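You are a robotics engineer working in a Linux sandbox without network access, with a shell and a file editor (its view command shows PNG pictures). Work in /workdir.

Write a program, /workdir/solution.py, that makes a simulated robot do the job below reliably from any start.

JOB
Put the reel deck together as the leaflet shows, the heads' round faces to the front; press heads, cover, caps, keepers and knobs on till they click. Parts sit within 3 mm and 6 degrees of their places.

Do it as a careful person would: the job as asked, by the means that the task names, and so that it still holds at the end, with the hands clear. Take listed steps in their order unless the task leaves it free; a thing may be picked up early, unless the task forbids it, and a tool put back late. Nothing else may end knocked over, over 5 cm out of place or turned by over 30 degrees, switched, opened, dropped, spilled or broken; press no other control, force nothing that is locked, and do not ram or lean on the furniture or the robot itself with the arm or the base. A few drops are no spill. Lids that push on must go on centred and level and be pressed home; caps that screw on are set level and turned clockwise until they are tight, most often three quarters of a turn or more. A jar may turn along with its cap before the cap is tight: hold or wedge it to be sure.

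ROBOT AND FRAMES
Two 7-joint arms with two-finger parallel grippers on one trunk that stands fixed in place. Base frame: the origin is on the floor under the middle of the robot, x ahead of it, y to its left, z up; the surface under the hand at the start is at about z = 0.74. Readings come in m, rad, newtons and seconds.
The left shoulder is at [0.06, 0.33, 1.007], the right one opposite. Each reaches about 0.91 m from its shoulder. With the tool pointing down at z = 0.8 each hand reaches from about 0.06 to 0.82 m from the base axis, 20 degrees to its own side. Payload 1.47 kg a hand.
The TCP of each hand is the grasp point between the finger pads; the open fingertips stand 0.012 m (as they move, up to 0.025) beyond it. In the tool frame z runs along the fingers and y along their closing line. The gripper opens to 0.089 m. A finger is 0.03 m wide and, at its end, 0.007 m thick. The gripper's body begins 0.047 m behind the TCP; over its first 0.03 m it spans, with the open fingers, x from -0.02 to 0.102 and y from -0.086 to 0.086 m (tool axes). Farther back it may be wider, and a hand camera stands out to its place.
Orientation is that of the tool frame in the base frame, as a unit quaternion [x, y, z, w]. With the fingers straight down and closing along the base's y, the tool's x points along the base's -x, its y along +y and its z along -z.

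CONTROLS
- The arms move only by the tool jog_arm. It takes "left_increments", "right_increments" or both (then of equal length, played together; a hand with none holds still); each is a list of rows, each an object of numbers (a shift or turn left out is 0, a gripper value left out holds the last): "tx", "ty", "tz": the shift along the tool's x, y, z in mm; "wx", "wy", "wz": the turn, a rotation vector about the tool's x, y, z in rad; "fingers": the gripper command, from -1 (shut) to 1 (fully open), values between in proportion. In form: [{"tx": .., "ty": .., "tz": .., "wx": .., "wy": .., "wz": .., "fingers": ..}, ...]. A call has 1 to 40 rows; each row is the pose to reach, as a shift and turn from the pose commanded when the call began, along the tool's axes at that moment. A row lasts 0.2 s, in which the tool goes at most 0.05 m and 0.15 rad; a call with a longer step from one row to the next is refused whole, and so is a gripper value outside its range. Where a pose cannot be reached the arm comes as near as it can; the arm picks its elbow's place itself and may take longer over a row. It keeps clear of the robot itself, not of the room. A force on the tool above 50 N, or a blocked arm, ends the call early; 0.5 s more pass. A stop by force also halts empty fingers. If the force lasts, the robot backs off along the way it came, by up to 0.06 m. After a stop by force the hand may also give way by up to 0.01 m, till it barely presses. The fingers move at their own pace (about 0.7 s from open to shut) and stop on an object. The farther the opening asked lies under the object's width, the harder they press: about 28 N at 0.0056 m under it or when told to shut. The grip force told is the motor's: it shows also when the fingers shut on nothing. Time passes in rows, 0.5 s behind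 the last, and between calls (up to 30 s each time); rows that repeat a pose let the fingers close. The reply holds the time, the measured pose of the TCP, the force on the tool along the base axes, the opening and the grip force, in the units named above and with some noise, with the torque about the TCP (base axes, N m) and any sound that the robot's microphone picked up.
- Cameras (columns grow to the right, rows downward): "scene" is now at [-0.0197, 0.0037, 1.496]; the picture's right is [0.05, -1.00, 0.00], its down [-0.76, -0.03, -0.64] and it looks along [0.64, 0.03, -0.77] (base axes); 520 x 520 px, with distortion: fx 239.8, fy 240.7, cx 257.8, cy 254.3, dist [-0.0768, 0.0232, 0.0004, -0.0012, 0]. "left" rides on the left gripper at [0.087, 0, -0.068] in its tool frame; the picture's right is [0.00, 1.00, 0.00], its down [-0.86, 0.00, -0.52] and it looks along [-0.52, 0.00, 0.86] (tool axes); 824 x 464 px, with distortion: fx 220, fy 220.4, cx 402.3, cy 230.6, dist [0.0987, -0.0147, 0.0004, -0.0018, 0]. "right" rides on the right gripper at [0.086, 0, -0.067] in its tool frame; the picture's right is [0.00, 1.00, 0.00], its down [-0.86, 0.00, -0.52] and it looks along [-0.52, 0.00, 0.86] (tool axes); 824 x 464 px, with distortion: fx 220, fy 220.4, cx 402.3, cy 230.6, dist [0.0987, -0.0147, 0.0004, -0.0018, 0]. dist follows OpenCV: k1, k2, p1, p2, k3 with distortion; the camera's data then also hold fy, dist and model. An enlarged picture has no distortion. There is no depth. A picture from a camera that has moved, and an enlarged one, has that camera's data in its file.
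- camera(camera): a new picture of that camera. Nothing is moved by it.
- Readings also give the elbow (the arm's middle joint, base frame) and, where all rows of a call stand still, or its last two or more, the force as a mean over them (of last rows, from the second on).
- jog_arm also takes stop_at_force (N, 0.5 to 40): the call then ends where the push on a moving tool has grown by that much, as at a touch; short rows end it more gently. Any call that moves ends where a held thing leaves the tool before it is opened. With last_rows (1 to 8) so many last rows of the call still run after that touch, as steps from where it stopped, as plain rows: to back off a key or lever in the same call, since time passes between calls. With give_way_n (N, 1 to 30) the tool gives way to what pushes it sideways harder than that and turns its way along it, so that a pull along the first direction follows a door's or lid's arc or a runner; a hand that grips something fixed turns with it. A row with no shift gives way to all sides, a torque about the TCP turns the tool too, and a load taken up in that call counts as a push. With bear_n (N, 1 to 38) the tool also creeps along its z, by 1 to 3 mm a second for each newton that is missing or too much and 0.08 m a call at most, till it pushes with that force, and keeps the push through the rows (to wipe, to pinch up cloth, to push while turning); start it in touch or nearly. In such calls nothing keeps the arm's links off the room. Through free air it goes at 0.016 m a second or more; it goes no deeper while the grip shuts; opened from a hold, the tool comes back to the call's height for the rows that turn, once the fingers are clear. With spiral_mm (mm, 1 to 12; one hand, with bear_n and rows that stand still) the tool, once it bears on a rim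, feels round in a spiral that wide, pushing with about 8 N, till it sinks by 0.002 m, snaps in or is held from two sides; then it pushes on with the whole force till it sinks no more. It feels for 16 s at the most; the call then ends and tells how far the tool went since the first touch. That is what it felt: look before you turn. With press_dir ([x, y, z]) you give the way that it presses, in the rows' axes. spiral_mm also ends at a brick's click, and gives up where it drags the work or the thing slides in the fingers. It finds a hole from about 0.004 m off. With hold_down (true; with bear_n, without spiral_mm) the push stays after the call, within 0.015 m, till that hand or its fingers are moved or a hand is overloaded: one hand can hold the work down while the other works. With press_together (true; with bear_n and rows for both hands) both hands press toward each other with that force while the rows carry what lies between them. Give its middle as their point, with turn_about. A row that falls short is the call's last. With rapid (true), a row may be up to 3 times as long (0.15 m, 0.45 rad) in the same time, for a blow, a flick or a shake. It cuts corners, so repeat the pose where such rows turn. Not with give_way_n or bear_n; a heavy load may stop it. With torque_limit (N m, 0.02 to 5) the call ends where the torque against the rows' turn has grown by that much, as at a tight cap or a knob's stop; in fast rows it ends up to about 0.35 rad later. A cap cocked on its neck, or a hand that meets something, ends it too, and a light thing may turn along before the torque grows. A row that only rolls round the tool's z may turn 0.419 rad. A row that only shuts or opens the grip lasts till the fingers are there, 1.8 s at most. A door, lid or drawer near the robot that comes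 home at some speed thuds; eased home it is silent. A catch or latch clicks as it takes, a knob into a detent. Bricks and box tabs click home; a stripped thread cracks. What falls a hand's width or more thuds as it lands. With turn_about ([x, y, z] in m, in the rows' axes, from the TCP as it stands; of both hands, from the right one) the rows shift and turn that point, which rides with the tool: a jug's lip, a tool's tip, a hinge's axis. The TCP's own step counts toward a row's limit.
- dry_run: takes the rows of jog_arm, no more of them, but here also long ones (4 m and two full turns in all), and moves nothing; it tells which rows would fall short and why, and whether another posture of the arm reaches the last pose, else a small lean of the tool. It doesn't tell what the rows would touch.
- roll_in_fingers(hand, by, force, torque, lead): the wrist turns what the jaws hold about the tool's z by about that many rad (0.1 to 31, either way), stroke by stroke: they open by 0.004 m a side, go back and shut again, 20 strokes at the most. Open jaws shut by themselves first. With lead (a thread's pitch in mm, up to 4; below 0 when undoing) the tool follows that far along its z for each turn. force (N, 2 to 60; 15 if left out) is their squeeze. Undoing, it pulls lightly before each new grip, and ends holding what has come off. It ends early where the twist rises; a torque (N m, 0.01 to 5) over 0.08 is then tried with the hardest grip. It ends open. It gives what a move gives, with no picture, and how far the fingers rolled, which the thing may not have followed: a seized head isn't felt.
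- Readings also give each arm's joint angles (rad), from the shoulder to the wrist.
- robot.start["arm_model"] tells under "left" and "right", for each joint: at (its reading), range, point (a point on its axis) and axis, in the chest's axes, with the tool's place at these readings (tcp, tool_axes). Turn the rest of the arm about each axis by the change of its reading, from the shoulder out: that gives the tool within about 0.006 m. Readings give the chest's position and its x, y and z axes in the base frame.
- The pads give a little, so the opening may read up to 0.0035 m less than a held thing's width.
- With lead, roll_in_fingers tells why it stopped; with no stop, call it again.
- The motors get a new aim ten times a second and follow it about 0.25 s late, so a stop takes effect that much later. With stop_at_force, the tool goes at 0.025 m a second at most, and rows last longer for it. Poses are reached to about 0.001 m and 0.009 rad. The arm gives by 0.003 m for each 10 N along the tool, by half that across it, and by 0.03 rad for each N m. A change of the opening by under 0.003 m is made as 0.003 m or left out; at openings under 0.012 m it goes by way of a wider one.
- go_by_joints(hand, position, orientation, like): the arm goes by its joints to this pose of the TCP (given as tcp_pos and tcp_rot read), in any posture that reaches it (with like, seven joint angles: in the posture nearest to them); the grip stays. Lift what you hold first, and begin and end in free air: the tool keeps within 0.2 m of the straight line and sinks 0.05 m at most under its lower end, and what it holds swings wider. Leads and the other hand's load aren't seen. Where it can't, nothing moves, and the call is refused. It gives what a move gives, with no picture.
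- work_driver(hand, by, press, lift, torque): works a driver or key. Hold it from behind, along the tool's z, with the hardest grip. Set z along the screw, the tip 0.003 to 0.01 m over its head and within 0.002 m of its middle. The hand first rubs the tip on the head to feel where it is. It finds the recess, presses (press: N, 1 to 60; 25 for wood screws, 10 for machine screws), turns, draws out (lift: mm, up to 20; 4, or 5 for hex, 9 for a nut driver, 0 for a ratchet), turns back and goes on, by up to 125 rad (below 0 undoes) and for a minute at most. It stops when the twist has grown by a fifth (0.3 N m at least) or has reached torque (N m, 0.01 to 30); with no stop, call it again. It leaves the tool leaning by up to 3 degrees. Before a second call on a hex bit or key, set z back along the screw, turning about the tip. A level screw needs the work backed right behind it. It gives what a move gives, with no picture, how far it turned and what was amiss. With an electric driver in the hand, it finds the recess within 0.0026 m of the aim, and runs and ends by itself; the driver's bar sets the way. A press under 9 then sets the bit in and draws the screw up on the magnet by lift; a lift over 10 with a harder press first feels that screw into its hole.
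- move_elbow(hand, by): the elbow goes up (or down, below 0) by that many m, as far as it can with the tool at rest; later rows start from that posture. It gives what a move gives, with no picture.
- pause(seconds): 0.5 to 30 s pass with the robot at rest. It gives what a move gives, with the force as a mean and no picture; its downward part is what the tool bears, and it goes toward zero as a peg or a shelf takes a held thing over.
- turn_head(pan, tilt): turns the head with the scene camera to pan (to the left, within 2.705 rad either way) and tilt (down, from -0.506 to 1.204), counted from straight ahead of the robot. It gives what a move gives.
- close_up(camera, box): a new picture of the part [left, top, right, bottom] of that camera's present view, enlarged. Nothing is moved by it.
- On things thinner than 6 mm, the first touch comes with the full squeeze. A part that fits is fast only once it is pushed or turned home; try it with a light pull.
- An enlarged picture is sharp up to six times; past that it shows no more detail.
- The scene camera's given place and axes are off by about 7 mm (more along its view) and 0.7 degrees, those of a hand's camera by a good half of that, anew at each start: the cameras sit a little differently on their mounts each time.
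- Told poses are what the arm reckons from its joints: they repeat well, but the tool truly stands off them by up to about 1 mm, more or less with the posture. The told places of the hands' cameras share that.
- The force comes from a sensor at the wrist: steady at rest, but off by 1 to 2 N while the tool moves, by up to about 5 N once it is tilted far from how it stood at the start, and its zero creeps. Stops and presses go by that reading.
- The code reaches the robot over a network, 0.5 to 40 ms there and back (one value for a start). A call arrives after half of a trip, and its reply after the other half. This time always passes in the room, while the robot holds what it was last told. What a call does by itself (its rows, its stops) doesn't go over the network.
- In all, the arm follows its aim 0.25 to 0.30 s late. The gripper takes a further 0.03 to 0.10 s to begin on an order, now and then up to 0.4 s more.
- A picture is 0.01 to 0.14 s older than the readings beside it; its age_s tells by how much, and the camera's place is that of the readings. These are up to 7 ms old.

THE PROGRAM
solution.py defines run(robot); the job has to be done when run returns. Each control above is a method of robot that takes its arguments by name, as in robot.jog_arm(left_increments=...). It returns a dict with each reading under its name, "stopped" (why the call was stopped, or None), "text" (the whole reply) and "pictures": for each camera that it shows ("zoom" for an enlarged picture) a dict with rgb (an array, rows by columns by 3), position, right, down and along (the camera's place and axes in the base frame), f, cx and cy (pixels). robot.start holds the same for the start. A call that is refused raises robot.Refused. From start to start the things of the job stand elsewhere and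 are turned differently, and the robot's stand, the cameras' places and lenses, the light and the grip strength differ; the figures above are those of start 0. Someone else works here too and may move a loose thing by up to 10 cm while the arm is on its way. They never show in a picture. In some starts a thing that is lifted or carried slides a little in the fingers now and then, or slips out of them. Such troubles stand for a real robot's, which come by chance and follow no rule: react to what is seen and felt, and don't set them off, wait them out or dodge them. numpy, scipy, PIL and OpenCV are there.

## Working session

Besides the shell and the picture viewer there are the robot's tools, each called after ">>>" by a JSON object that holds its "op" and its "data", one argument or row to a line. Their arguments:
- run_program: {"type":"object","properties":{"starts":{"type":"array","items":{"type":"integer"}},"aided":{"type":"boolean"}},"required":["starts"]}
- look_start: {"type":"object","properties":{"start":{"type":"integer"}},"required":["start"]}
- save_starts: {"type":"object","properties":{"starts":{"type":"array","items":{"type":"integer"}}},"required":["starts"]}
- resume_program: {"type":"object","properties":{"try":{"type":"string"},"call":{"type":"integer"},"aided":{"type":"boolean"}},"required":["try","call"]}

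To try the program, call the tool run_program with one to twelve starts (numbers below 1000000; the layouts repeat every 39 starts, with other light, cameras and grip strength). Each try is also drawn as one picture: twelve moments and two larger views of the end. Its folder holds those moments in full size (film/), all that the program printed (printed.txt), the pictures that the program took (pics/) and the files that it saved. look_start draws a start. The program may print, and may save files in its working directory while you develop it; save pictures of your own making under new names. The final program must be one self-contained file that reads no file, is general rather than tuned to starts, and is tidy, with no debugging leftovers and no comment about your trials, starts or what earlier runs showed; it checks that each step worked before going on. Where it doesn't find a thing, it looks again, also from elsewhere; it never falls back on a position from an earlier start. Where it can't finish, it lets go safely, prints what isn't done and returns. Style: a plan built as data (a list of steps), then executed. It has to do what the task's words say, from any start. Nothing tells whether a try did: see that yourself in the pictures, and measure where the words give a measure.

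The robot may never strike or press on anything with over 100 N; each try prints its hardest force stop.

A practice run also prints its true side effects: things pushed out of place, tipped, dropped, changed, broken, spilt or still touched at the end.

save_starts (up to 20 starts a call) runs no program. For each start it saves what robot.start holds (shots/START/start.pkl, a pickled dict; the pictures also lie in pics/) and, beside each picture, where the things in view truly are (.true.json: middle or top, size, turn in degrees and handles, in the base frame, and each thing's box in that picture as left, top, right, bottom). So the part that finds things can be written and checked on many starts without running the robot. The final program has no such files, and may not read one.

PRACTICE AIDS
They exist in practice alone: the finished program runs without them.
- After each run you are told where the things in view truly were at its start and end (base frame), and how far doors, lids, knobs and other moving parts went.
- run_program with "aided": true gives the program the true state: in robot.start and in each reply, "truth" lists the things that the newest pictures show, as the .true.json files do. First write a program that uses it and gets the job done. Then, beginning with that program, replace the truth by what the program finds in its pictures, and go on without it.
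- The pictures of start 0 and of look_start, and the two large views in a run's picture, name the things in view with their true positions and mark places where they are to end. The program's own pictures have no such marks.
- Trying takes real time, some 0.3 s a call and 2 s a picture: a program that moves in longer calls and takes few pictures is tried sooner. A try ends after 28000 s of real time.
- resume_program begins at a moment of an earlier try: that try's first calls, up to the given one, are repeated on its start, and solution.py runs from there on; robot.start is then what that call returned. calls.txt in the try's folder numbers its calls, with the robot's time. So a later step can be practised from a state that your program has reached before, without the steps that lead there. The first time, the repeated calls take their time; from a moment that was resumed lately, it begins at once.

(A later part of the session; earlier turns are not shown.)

```bash
cd /workdir; ls; ls runs | tail -20; wc -l src/*
```

```text
__pycache__
ba.py
build.sh
cal0.pkl
cal1.pkl
cal10.pkl
cal2.pkl
cal3.pkl
dev
dig.py
ed.py
log.txt
m1.py
m2.py
m3.py
m4.py
m5.py
mont.py
off.py
pics
pp.py
runs
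seg.py
shots
solution.py
src
start0
t1.py
t10.py
t11.py
t12.py
t13.py
t14.py
t15.py
t2.py
t3.py
t4.py
t5.py
t6.py
t7.py
t8.py
t9.py
v
010_start5
010_start9
011_start0
011_start2
012_start0
013_start0
013_start1
013_start2
013_start3
014_start0
014_start1
014_start3
015_start0
015_start13
015_start2
015_start20
015_start22
015_start23
015_start4
015_start9
   92 src/00_head.py
  105 src/10_shapes.py
  194 src/20_fit.py
   89 src/30_parts.py
  266 src/40_arm.py
  304 src/50_bench.py
  152 src/60_plan.py
  424 src/70_work.py
 1626 total
```

```bash
cd /workdir; cat src/00_head.py src/30_parts.py src/40_arm.py
```

```text
"""Puts the reel deck together. Lengths are in mm, angles in degrees, poses are 4 x 4 matrices."""
from collections import namedtuple
from contextlib import suppress
from functools import cache, cached_property, partial
from itertools import product

import cv2
import numpy as np
from scipy.optimize import linear_sum_assignment
from scipy.spatial.transform import Rotation

UP = np.array([0., 0., 1.])


# ---------------------------------------------------------------- poses

def unit(v):
    return v / np.maximum(np.linalg.norm(v, axis=-1, keepdims=True), 1e-12)


def shift(x=0., y=0., z=0.):
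    T = np.eye(4)
    T[:3, 3] = x, y, z
    return T


def turn(x=0., y=0., z=0.):
    """The turn by a rotation vector."""
    T = np.eye(4)
    T[:3, :3] = cv2.Rodrigues(np.radians([x, y, z]))[0]
    return T


def placed(T, point):
    """The pose with the axes of T at another point."""
    T = T.copy()
    T[:3, 3] = point
    return T


def moved(T, x):
    """T after a shift x[:3] and a turn x[3:] about its origin, both along the outer axes."""
    return placed(turn(*x[3:6]) @ T, T[:3, 3] + x[:3])


def inv(T):
    return np.linalg.inv(T)


def apply(T, points):
    return np.asarray(points) @ T[:3, :3].T + T[:3, 3]


def turn_of(T):
    return np.degrees(Rotation.from_matrix(T[:3, :3]).as_rotvec())


def apart(A, B):
    """The distance and the angle between two poses."""
    return np.linalg.norm(A[:3, 3] - B[:3, 3]), np.linalg.norm(turn_of(B @ inv(A)))


def between(A, B, count):
    """Evenly spaced poses from after A up to B."""
    x = np.r_[B[:3, 3] - A[:3, 3], turn_of(B @ inv(A))]
    return [moved(A, x * k / count) for k in range(1, count + 1)]


def around(point, radius):
    return np.asarray(point) + radius * np.r_[np.eye(3), -np.eye(3)]


def ring(radius, count):
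    return [(radius * np.cos(a), radius * np.sin(a)) for a in np.arange(count) * 2 * np.pi / count]


def angle(a, b):
    return np.degrees(np.arccos(np.clip(unit(a) @ unit(b), -1, 1)))


def swing(a, b):
    """The shortest turn that takes direction a to direction b."""
    return turn(*unit(np.cross(a, b) + 1e-9 * np.cross(a, [0.6, 0.8, 0.1])) * angle(a, b))


def heading(v):
    return np.degrees(np.arctan2(v[1], v[0]))


def tool(yaw, tilt=0., roll=0.):
    """Fingers down, the camera on the side that yaw points to; tilt raises the camera."""
    return turn(z=yaw) @ turn(x=180) @ turn(y=tilt) @ turn(x=roll)


# ---------------------------------------------------------------- the kit and the deck

TABLE, TRAY, DECK_TOP = 740., 749., 795.

# width and zone: across and along the part where it is gripped; bore: how far it slides on to its seat.
Part = namedtuple('Part', 'name shape height width zone bore round clicks')


def head(name, paint):
    outline = [(9, -10), (9, 10), (-3, 10), (-7.55, 5.75), (-9, 0), (-7.55, -5.75), (-3, -10)]
    shape = Shape(prism(oblong(7.4, 11.5), 0, 8.1, 'brass'), prism(outline, 8.1, 23.2, 'metal'),
                  prism(outline, 23.2, 28, paint))
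    return Part(name, shape, 28, 20, (8, 28), 8, False, True)


def reel(name, paint):
    shape = Shape(turned([(0, 0), (63.4, 0), (63.4, 0.9), (50, 0.9)], paint),
                  turned([(0, 10.1), (63.4, 10.1), (63.4, 11), (46, 11), (22, 11)], f'any any {paint} any'),
                  turned([(22, 11), (16.9, 11), (16.9, 22.7), (16.5, 23), (4.2, 23), (0, 23)], 'any hub hub hub black'))
    return Part(name, shape, 23, 34, (11, 23), 48, True, False)


ERASE, RECORD, PLAY = head('erase head', 'black'), head('record head', 'red'), head('play head', 'blue')
FULL, EMPTY = reel('full reel', 'brass'), reel('empty reel', 'metal')
COVER = Part('head cover', Shape(prism(oblong(30.6, 139.8), 13, 21.7, 'green', 4), *[
    turned([(0, 0), (3.2, 0), (6.4, 0), (6.4, 13), (0, 13)], 'black green green green', (0, y)) for y in (-62, 62)]),
    22, 32, (13, 22), 12, False, True)
PINCH = Part('pinch roller', Shape(turned(
    [(0, 0), (3.2, 0), (6.6, 0), (13.4, 0), (14, 0.6), (14, 13.4), (13.4, 14), (6.6, 14), (3.2, 14), (0, 14)],
    'black brass black black black black black brass black')), 14, 28, (1, 13), 23, True, False)
GUIDE = Part('guide roller', Shape(turned(
    [(0, 0), (3.2, 0), (10.5, 0), (11, 0.5), (11, 2), (9.4, 3.3), (9.4, 10.7), (11, 12), (11, 13.5), (10.5, 14),
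     (3.2, 14), (0, 14)], 'black ' + 'metal ' * 9 + 'black')), 14, 22, (1, 13), 23, True, False)
CAP = Part('roller cap', Shape(turned(
    [(0, 0), (3.2, 0), (7.5, 0), (7.5, 7.9), (7.05, 11.6), (6.15, 12.5), (0, 12.5)], 'any' + ' white' * 5)),
    12.5, 15, (0, 10), 9, True, True)
PLATTER = Part('reel platter', Shape(turned(
    [(0, 0), (4.2, 0), (25.4, 0), (26, 0.6), (26, 10.2), (25.3, 11), (24.6, 11), (24.6, 12), (4.2, 12), (0, 12)],
    'any metal metal metal metal metal black black any')), 12, 52, (1, 10), 48, True, False)
KEEPER = Part('reel keeper', Shape(turned(
    [(0, 0), (4.2, 0), (11, 0), (11, 11.9), (9.1, 17.8), (8, 19), (0, 19)], 'any' + ' orange' * 5)),
    19, 22, (0, 13), 13, True, True)
KNOB = Part('black knob', Shape(turned(
    [(0, 0), (3.2, 0), (11.5, 0), (11.5, 10.6), (10.7, 17.5), (9.5, 18.8), (8.55, 19), (0, 19)],
    'black ' * 6 + 'metal')), 19, 23, (0, 13), 12, True, True)
KIT = (ERASE, RECORD, PLAY, COVER, PINCH, GUIDE, CAP, PLATTER, FULL, EMPTY, KEEPER, KNOB)
HEADS, REELS, REVERSIBLE = (ERASE, RECORD, PLAY), (FULL, EMPTY), (PINCH, GUIDE)


def post(at, radius, height, base, base_height, paint):
    nose = 0.35 * radius
    return [turned([(0, 0), (base, 0), (base, base_height), (0, base_height)], paint, at),
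            turned([(0, base_height), (radius, base_height), (radius, height - nose), (radius - nose, height),
                    (0, height)], 'metal', at)]


def bare_deck():
    """The deck about the middle of its plate; x runs to its back and y to its left."""
    solids = [prism(oblong(215, 292.7), 0, 0, 'white', 4), *post((-82, -88), 3, 35, 6, 12, 'brass'),
              turned([(0, 0), (3, 0), (3, 25.4), (2.4, 26), (0, 26)], 'metal', (-63, -88))]
    for y, paint in ((36, 'black'), (0, 'red'), (-36, 'blue')):
        solids += [prism(oblong(5.85, 20.75, (-73.5, y)), 0, 0, paint),
                   prism(oblong(17.7, 20.7, (-57, y)), 0, 8.7, 'black'),
                   prism(oblong(8.8, 12.75, (-57, y)), 8.7, 8.7, 'any')]
    for side in (1, -1):
        solids += [*post((43, 75 * side), 4, 50, 9, 2, 'brass'), *post((-44, 124 * side), 3, 35, 6, 12, 'brass'),
                   *post((-57, 62 * side), 3, 30, 6, 18, 'metal'),
                   turned([(0, 3), (3, 3), (3, 14), (2, 15), (0, 15)], 'metal', (-89, 124 * side))]
    return Shape(*solids)


DECK = bare_deck()
LEAFLET = Shape(prism(oblong(306, 408, (153, 0)), -1, 0, 'white', 16))
CASE = Shape(prism(oblong(220, 300), TABLE - DECK_TOP, -1.5, 'green', 8), prism(oblong(215, 292.7), -1.5, 0, 'white', 8))

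# seat: where the part's foot ends, on the deck; entry: the height at which it meets its pin or socket.
Step = namedtuple('Step', 'part seat entry')
PLAN = [
    Step(ERASE, (-57, 36, 0.7), 8.7), Step(RECORD, (-57, 0, 0.7), 8.7), Step(PLAY, (-57, -36, 0.7), 8.7),
    Step(COVER, (-57, 0, 19.4), 30),
    Step(PINCH, (-82, -88, 12.3), 35), Step(GUIDE, (-44, 124, 12.3), 35), Step(GUIDE, (-44, -124, 12.3), 35),
    Step(CAP, (-82, -88, 26.8), 35), Step(CAP, (-44, 124, 26.8), 35), Step(CAP, (-44, -124, 26.8), 35),
    Step(PLATTER, (43, 75, 1.8), 50), Step(PLATTER, (43, -75, 1.8), 50),
    Step(FULL, (43, 75, 14), 50), Step(EMPTY, (43, -75, 14), 50),
    Step(KEEPER, (43, 75, 38), 50), Step(KEEPER, (43, -75, 38), 50),
    Step(KNOB, (-89, 124, 3.2), 15), Step(KNOB, (-89, -124, 3.2), 15),
]


# ---------------------------------------------------------------- the robot

def fingertip(width):
    """How far the fingertips stand beyond the TCP at an opening."""
    return np.sqrt(55 ** 2 - (width / 2 - 8.9) ** 2) - 30


def fingers(width):
    tip = fingertip(width)
    return Shape(*[solid for side in (1, -1) for solid in (
        prism(oblong(30.6, 6.6, (0, side * (width / 2 + 3.3))), tip - 40, tip, 'black', 3),
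        prism(oblong(18, 6, (0, side * (width / 2 + 9.3))), tip - 40, tip - 8.5, 'black', 3))])


class Chain:
    """Forward and inverse kinematics of one arm, for many poses at once."""
    LEVER = 300.

    def __init__(self, model, chest):
        self.at = np.array(model['at'])
        self.low, self.high = np.array(model['range']).T
        self.point = apply(chest, 1000 * np.array(model['point']))
        self.axis = unit(np.array(model['axis'])) @ chest[:3, :3].T
        self.tcp = apply(chest, 1000 * np.array(model['tcp']))
        self.frame = chest[:3, :3] @ Rotation.from_matrix(np.array(model['tool_axes']).T).as_matrix()
        self.cross = np.array([np.cross(np.eye(3), a) for a in self.axis])

    def forward(self, q):
        """The tool's poses, and the joints' places and axes."""
        R, t = np.tile(np.eye(3), (len(q), 1, 1)), np.zeros((len(q), 3))
        points, axes = np.zeros((2, len(q), 7, 3))
        for j, K in enumerate(self.cross):
            points[:, j], axes[:, j] = R @ self.point[j] + t, R @ self.axis[j]
            a = (q[:, j] - self.at[j])[:, None, None]
            R = R @ (np.eye(3) + np.sin(a) * K + (1 - np.cos(a)) * (K @ K))
            t = points[:, j] - R @ self.point[j]
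        T = np.tile(np.eye(4), (len(q), 1, 1))
        T[:, :3, :3], T[:, :3, 3] = R @ self.frame, R @ self.tcp + t
        return T, points, axes

    def error(self, goals, T):
        twist = Rotation.from_matrix(goals[:, :3, :3] @ T[:, :3, :3].transpose(0, 2, 1))
        return np.c_[(goals - T)[:, :3, 3] / self.LEVER, twist.as_rotvec()]

    def refine(self, goals, q, steps=30):
        """Joint angles near q that reach the goals, and by how much they miss them."""
        q = np.array(np.broadcast_to(q, (len(goals), 7)))
        for i in range(steps):
            T, points, axes = self.forward(q)
            J = np.concatenate([np.cross(axes, T[:, None, :3, 3] - points) / self.LEVER, axes], 2)
            pull = -q * [0, 0, 0.25, 0, 0.04, 0, 0]
            pull += 0.5 * (np.maximum(self.low + 0.3 - q, 0) - np.maximum(q - self.high + 0.3, 0))
            pull *= i < steps - 5
            rest = self.error(goals, T) - (pull[:, None] @ J)[:, 0]
            dq = pull + (J @ np.linalg.solve(J.transpose(0, 2, 1) @ J + 3e-3 * np.eye(6), rest[..., None]))[..., 0]
            dq /= np.maximum(1, np.abs(dq).max(1, keepdims=True) / 0.4)
            q = np.clip(q + dq, self.low + 0.03, self.high - 0.03)
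        return q, self.LEVER * np.linalg.norm(self.error(goals, self.forward(q)[0]), axis=1)

    def strain(self, q, miss):
        """How awkward a posture is: a stretched or swung elbow, a joint near its stop, a straight wrist."""
        room, swung, bent = np.minimum(q - self.low, self.high - q).min(1), np.abs(q[:, 2]), q[:, 3]
        cost = 0.6 * swung + 0.15 * np.abs(q[:, 4]) + 2 * np.maximum(0.35 - np.abs(q[:, 5]), 0)
        cost += 4 * np.maximum(0.45 - room, 0) + 3 * np.maximum(1 - bent, 0)
        cost += 15 * (np.maximum(0.15 - room, 0) + np.maximum(0.65 - bent, 0) + np.maximum(swung - 1.1, 0))
        return np.where((miss < 0.5) & (bent > 0.45), cost, np.inf)

    def solve(self, goals):
        """The easiest posture for each goal, and its strain (infinite when out of reach)."""
        goals = np.reshape(goals, (-1, 4, 4))
        wrist = goals[:, :3, 3] - 150 * goals[:, :3, 2] - self.point[0]
        found = []
        for bend in (1.1, -0.5):
            q = np.tile([0, 0.3, 0, 1.7, 0, bend, 0], (len(goals), 1))
            q[:, 0] = np.arctan2(wrist[:, 1], wrist[:, 0]) * np.sign(self.axis[0, 2])
            T, _, axes = self.forward(q)
            a, b = T[:, :3, 2], goals[:, :3, 2]
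            x = T[:, :3, 0] - (a + b) * ((T[:, :3, 0] * b).sum(1) / (1.001 + (a * b).sum(1)))[:, None]
            roll = np.arctan2((np.cross(x, goals[:, :3, 0]) * b).sum(1), (x * goals[:, :3, 0]).sum(1))
            q[:, 6] = roll * np.sign((axes[:, 6] * a).sum(1))
            q, miss = self.refine(goals, q)
            found.append((q, self.strain(q, miss)))
        (first, one), (second, other) = found
        return np.where((one <= other)[:, None], first, second), np.minimum(one, other)


class Camera:
    """Takes enlarged pictures; `fix` is the camera's true pose in its told one."""

    def __init__(self, rig, name):
        self.rig, self.name, self.fix = rig, name, np.eye(4)
        self.lens = rig.robot.start['pictures'].get(name) or rig.robot.camera(camera=name)['pictures'][name]
        self.size = np.array(self.lens['rgb'].shape[1::-1])
        self.white = (200, 200, 200)

    @staticmethod
    def told(shot):
        T = shift(*1000 * np.array(shot['position']))
        T[:3, :3] = Rotation.from_matrix(np.c_[shot['right'], shot['down'], shot['along']]).as_matrix()
        return T

    def take(self, told, points):
        """A picture just wide enough for the points, from a camera told to be at a pose."""
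        lens, local = self.lens, apply(inv(told @ self.fix), points)
        local[:, 2] = np.maximum(local[:, 2], 0.4 * np.linalg.norm(local[:, :2], axis=1))
        K = np.array([[lens['f'], 0, lens['cx']], [0, lens.get('fy', lens['f']), lens['cy']], [0, 0, 1]])
        uv = cv2.projectPoints(local, np.zeros(3), np.zeros(3), K, np.array(lens.get('dist', [0] * 5), float))[0][:, 0]
        uv = np.clip(uv, 0, self.size)
        half = self.size / 2 * np.clip((np.ptp(uv, axis=0) / self.size).max(), 1 / 6, 0.9)
        middle = np.clip((uv.min(0) + uv.max(0)) / 2, half, self.size - half)
        box = [int(round(v)) for v in (*middle - half, *middle + half)]
        shot = self.rig.call('close_up', camera=self.name, box=box)['pictures']['zoom']
        picture = Picture(shot['rgb'], shot['f'], (shot['cx'], shot['cy']), self.told(shot) @ self.fix, self.white)
        picture.told, picture.camera = self.told(shot), self
        return picture


class Setback(Exception):
    """Something didn't go as planned."""


class Arm:
    """One arm with its gripper and its camera; `deck` is where this arm finds the deck."""

    def __init__(self, rig, side):
        self.rig, self.side, self.sign = rig, side, 1 if side == 'left' else -1
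        chest = shift(*1000 * np.array(rig.state['chest position']))
        chest[:3, :3] = np.array(rig.state['chest axes']).T
        self.chain = Chain(rig.state['arm_model'][side], chest)
        self.camera = Camera(rig, side)
        self.mount = inv(self.pose) @ Camera.told(self.camera.lens)
        self.home, self.aim, self.deck = placed(tool(0), [300, 550 * self.sign, 1050]), self.pose, None

    def reading(self, name):
        return np.array(self.rig.state[f'{self.side}_{name}'], float)

    @property
    def pose(self):
        T = shift(*1000 * self.reading('tcp_pos'))
        T[:3, :3] = Rotation.from_quat(self.reading('tcp_rot')).as_matrix()
        return T

    @property
    def joints(self):
        return self.reading('joint angles')

    @property
    def width(self):
        return 1000 * float(self.reading('width'))

    @property
    def parked(self):
        return apart(self.pose, self.home)[0] < 20

    def ease(self, goals, relief):
        """The strain of each goal; infinite where the arm gets there only just, or with its wrist too low."""
        q, strain = self.chain.solve(goals)
        wrist = self.chain.forward(q)[1][:, 5, None] + around((0, 0, 0), 60)
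        return np.where((strain < 2.5) & (wrist[..., 2] > relief.at(wrist)).all(1), strain, np.inf)

    def is_at(self, goal, tolerance=1.5):
        return max(apart(self.pose, goal)) < tolerance

    def command(self, control, goal, **arguments):
        """Orders a move and keeps track of the pose commanded; tells why the move was stopped, if it was."""
        stopped = self.rig.call(control, **arguments)['stopped']
        self.aim = goal if self.is_at(goal, 3) and not stopped and 'bear_n' not in arguments else self.pose
        return stopped

    def jog(self, *path, step=45., rest=0, width=None, **options):
        """Moves straight from pose to pose; tells whether a force stopped it."""
        poses = [self.aim]
        for goal in path:
            far, turned_by = apart(poses[-1], goal)
            poses += between(poses[-1], goal, int(max(1, np.ceil(far / step), np.ceil(turned_by / 7.5))))
        poses = (poses[1:] or poses) + poses[-1:] * rest
        for some in np.array_split(poses, 1 + len(poses) // 40):
            rows = [dict(zip(('tx', 'ty', 'tz', 'wx', 'wy', 'wz'), np.r_[T[:3, 3], np.radians(turn_of(T))].tolist()))
                    for T in inv(self.aim) @ some]
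            if width is not None:
                rows[0]['fingers'] = float(np.clip(width / 44.45 - 1, -1, 1))
            stopped = self.command('jog_arm', some[-1], **{f'{self.side}_increments': rows}, **options)
            if stopped and not options:
                raise Setback(stopped)
            if stopped:
                return True
        return False

    def reach(self, goal):
        """Moves to a pose, and corrects till it is reached closely."""
        for _ in range(3):
            self.jog(goal, rest=1)
            if self.is_at(goal, 0.9):
                return
            self.aim = self.pose
        if not self.is_at(goal, 2.5):
            raise Setback(f'the {self.side} hand does not get to its place')

    def feel_to(self, goal, force, step=1.5):
        """Moves slowly to a pose; tells whether it touched something on the way."""
        start, way = self.aim, unit((goal - self.aim)[:3, 3])
        touched = self.jog(goal, step=step, rest=1, stop_at_force=force)
        if touched:
            self.aim = shift(*way * (way @ (self.pose - start)[:3, 3])) @ start
        return touched

    def sink(self, depth):
        """Goes down by some depth or till it rests on something, and slips sideways off what is in the way."""
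        level = self.aim[2, 3] - depth
        while self.aim[2, 3] > level + 0.5 and self.feel_to(shift(z=level - self.aim[2, 3]) @ self.aim, 4):
            height = self.pose[2, 3]
            self.press(9, give_way_n=2)
            if self.pose[2, 3] > height - 0.7:
                return

    def press(self, force, **options):
        """Bears straight down."""
        self.jog(rest=4, bear_n=force, press_dir=(-self.aim[2, :3]).tolist(), **options)

    def swing_to(self, joints, legs=1):
        """Goes by the joints to a posture; in more and shorter legs where the robot finds no way."""
        for posture in np.linspace(self.joints, joints, legs + 1)[1:]:
            goal = self.chain.forward(posture[None])[0][0]
            try:
                stopped = self.command('go_by_joints', goal, hand=self.side, like=posture.tolist(),
                                       position=(goal[:3, 3] / 1000).tolist(),
                                       orientation=Rotation.from_matrix(goal[:3, :3]).as_quat().tolist())
            except Setback:
                if legs > 3:
                    raise
                return self.swing_to(joints, legs + 1)
            if stopped:
                raise Setback(stopped)

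    def look(self, points):
        self.jog()
        picture = self.camera.take(self.pose @ self.mount, points)
        picture.hand = picture.told @ inv(self.mount)
        picture.hidden_by = picture.own = [(fingers(self.width), picture.hand)]
        return picture

    def facing(self, point, distance, axes):
        """The tool's pose with these axes from which its camera sees a point well clear of the fingers."""
        eye = self.mount @ self.camera.fix @ turn(x=10) @ shift(z=distance)
        return placed(axes, point - axes[:3, :3] @ eye[:3, 3])


class Rig:
    """The robot, with its latest readings and the number of clicks that it has heard."""

    def __init__(self, robot):
        self.robot, self.state, self.clicks = robot, dict(robot.start), 0
        self.arms = [Arm(self, side) for side in ('left', 'right')]
        self.scene = Camera(self, 'scene')

    def call(self, control, **arguments):
        try:
            reply = getattr(self.robot, control)(**arguments)
        except self.robot.Refused as refusal:
            raise Setback(f'{control} was refused: {refusal}') from refusal
        self.state.update(reply)
        self.clicks += any(line.startswith('heard') and ('snap' in line or 'click' in line)
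                           for line in reply['text'].splitlines())
        return reply
```

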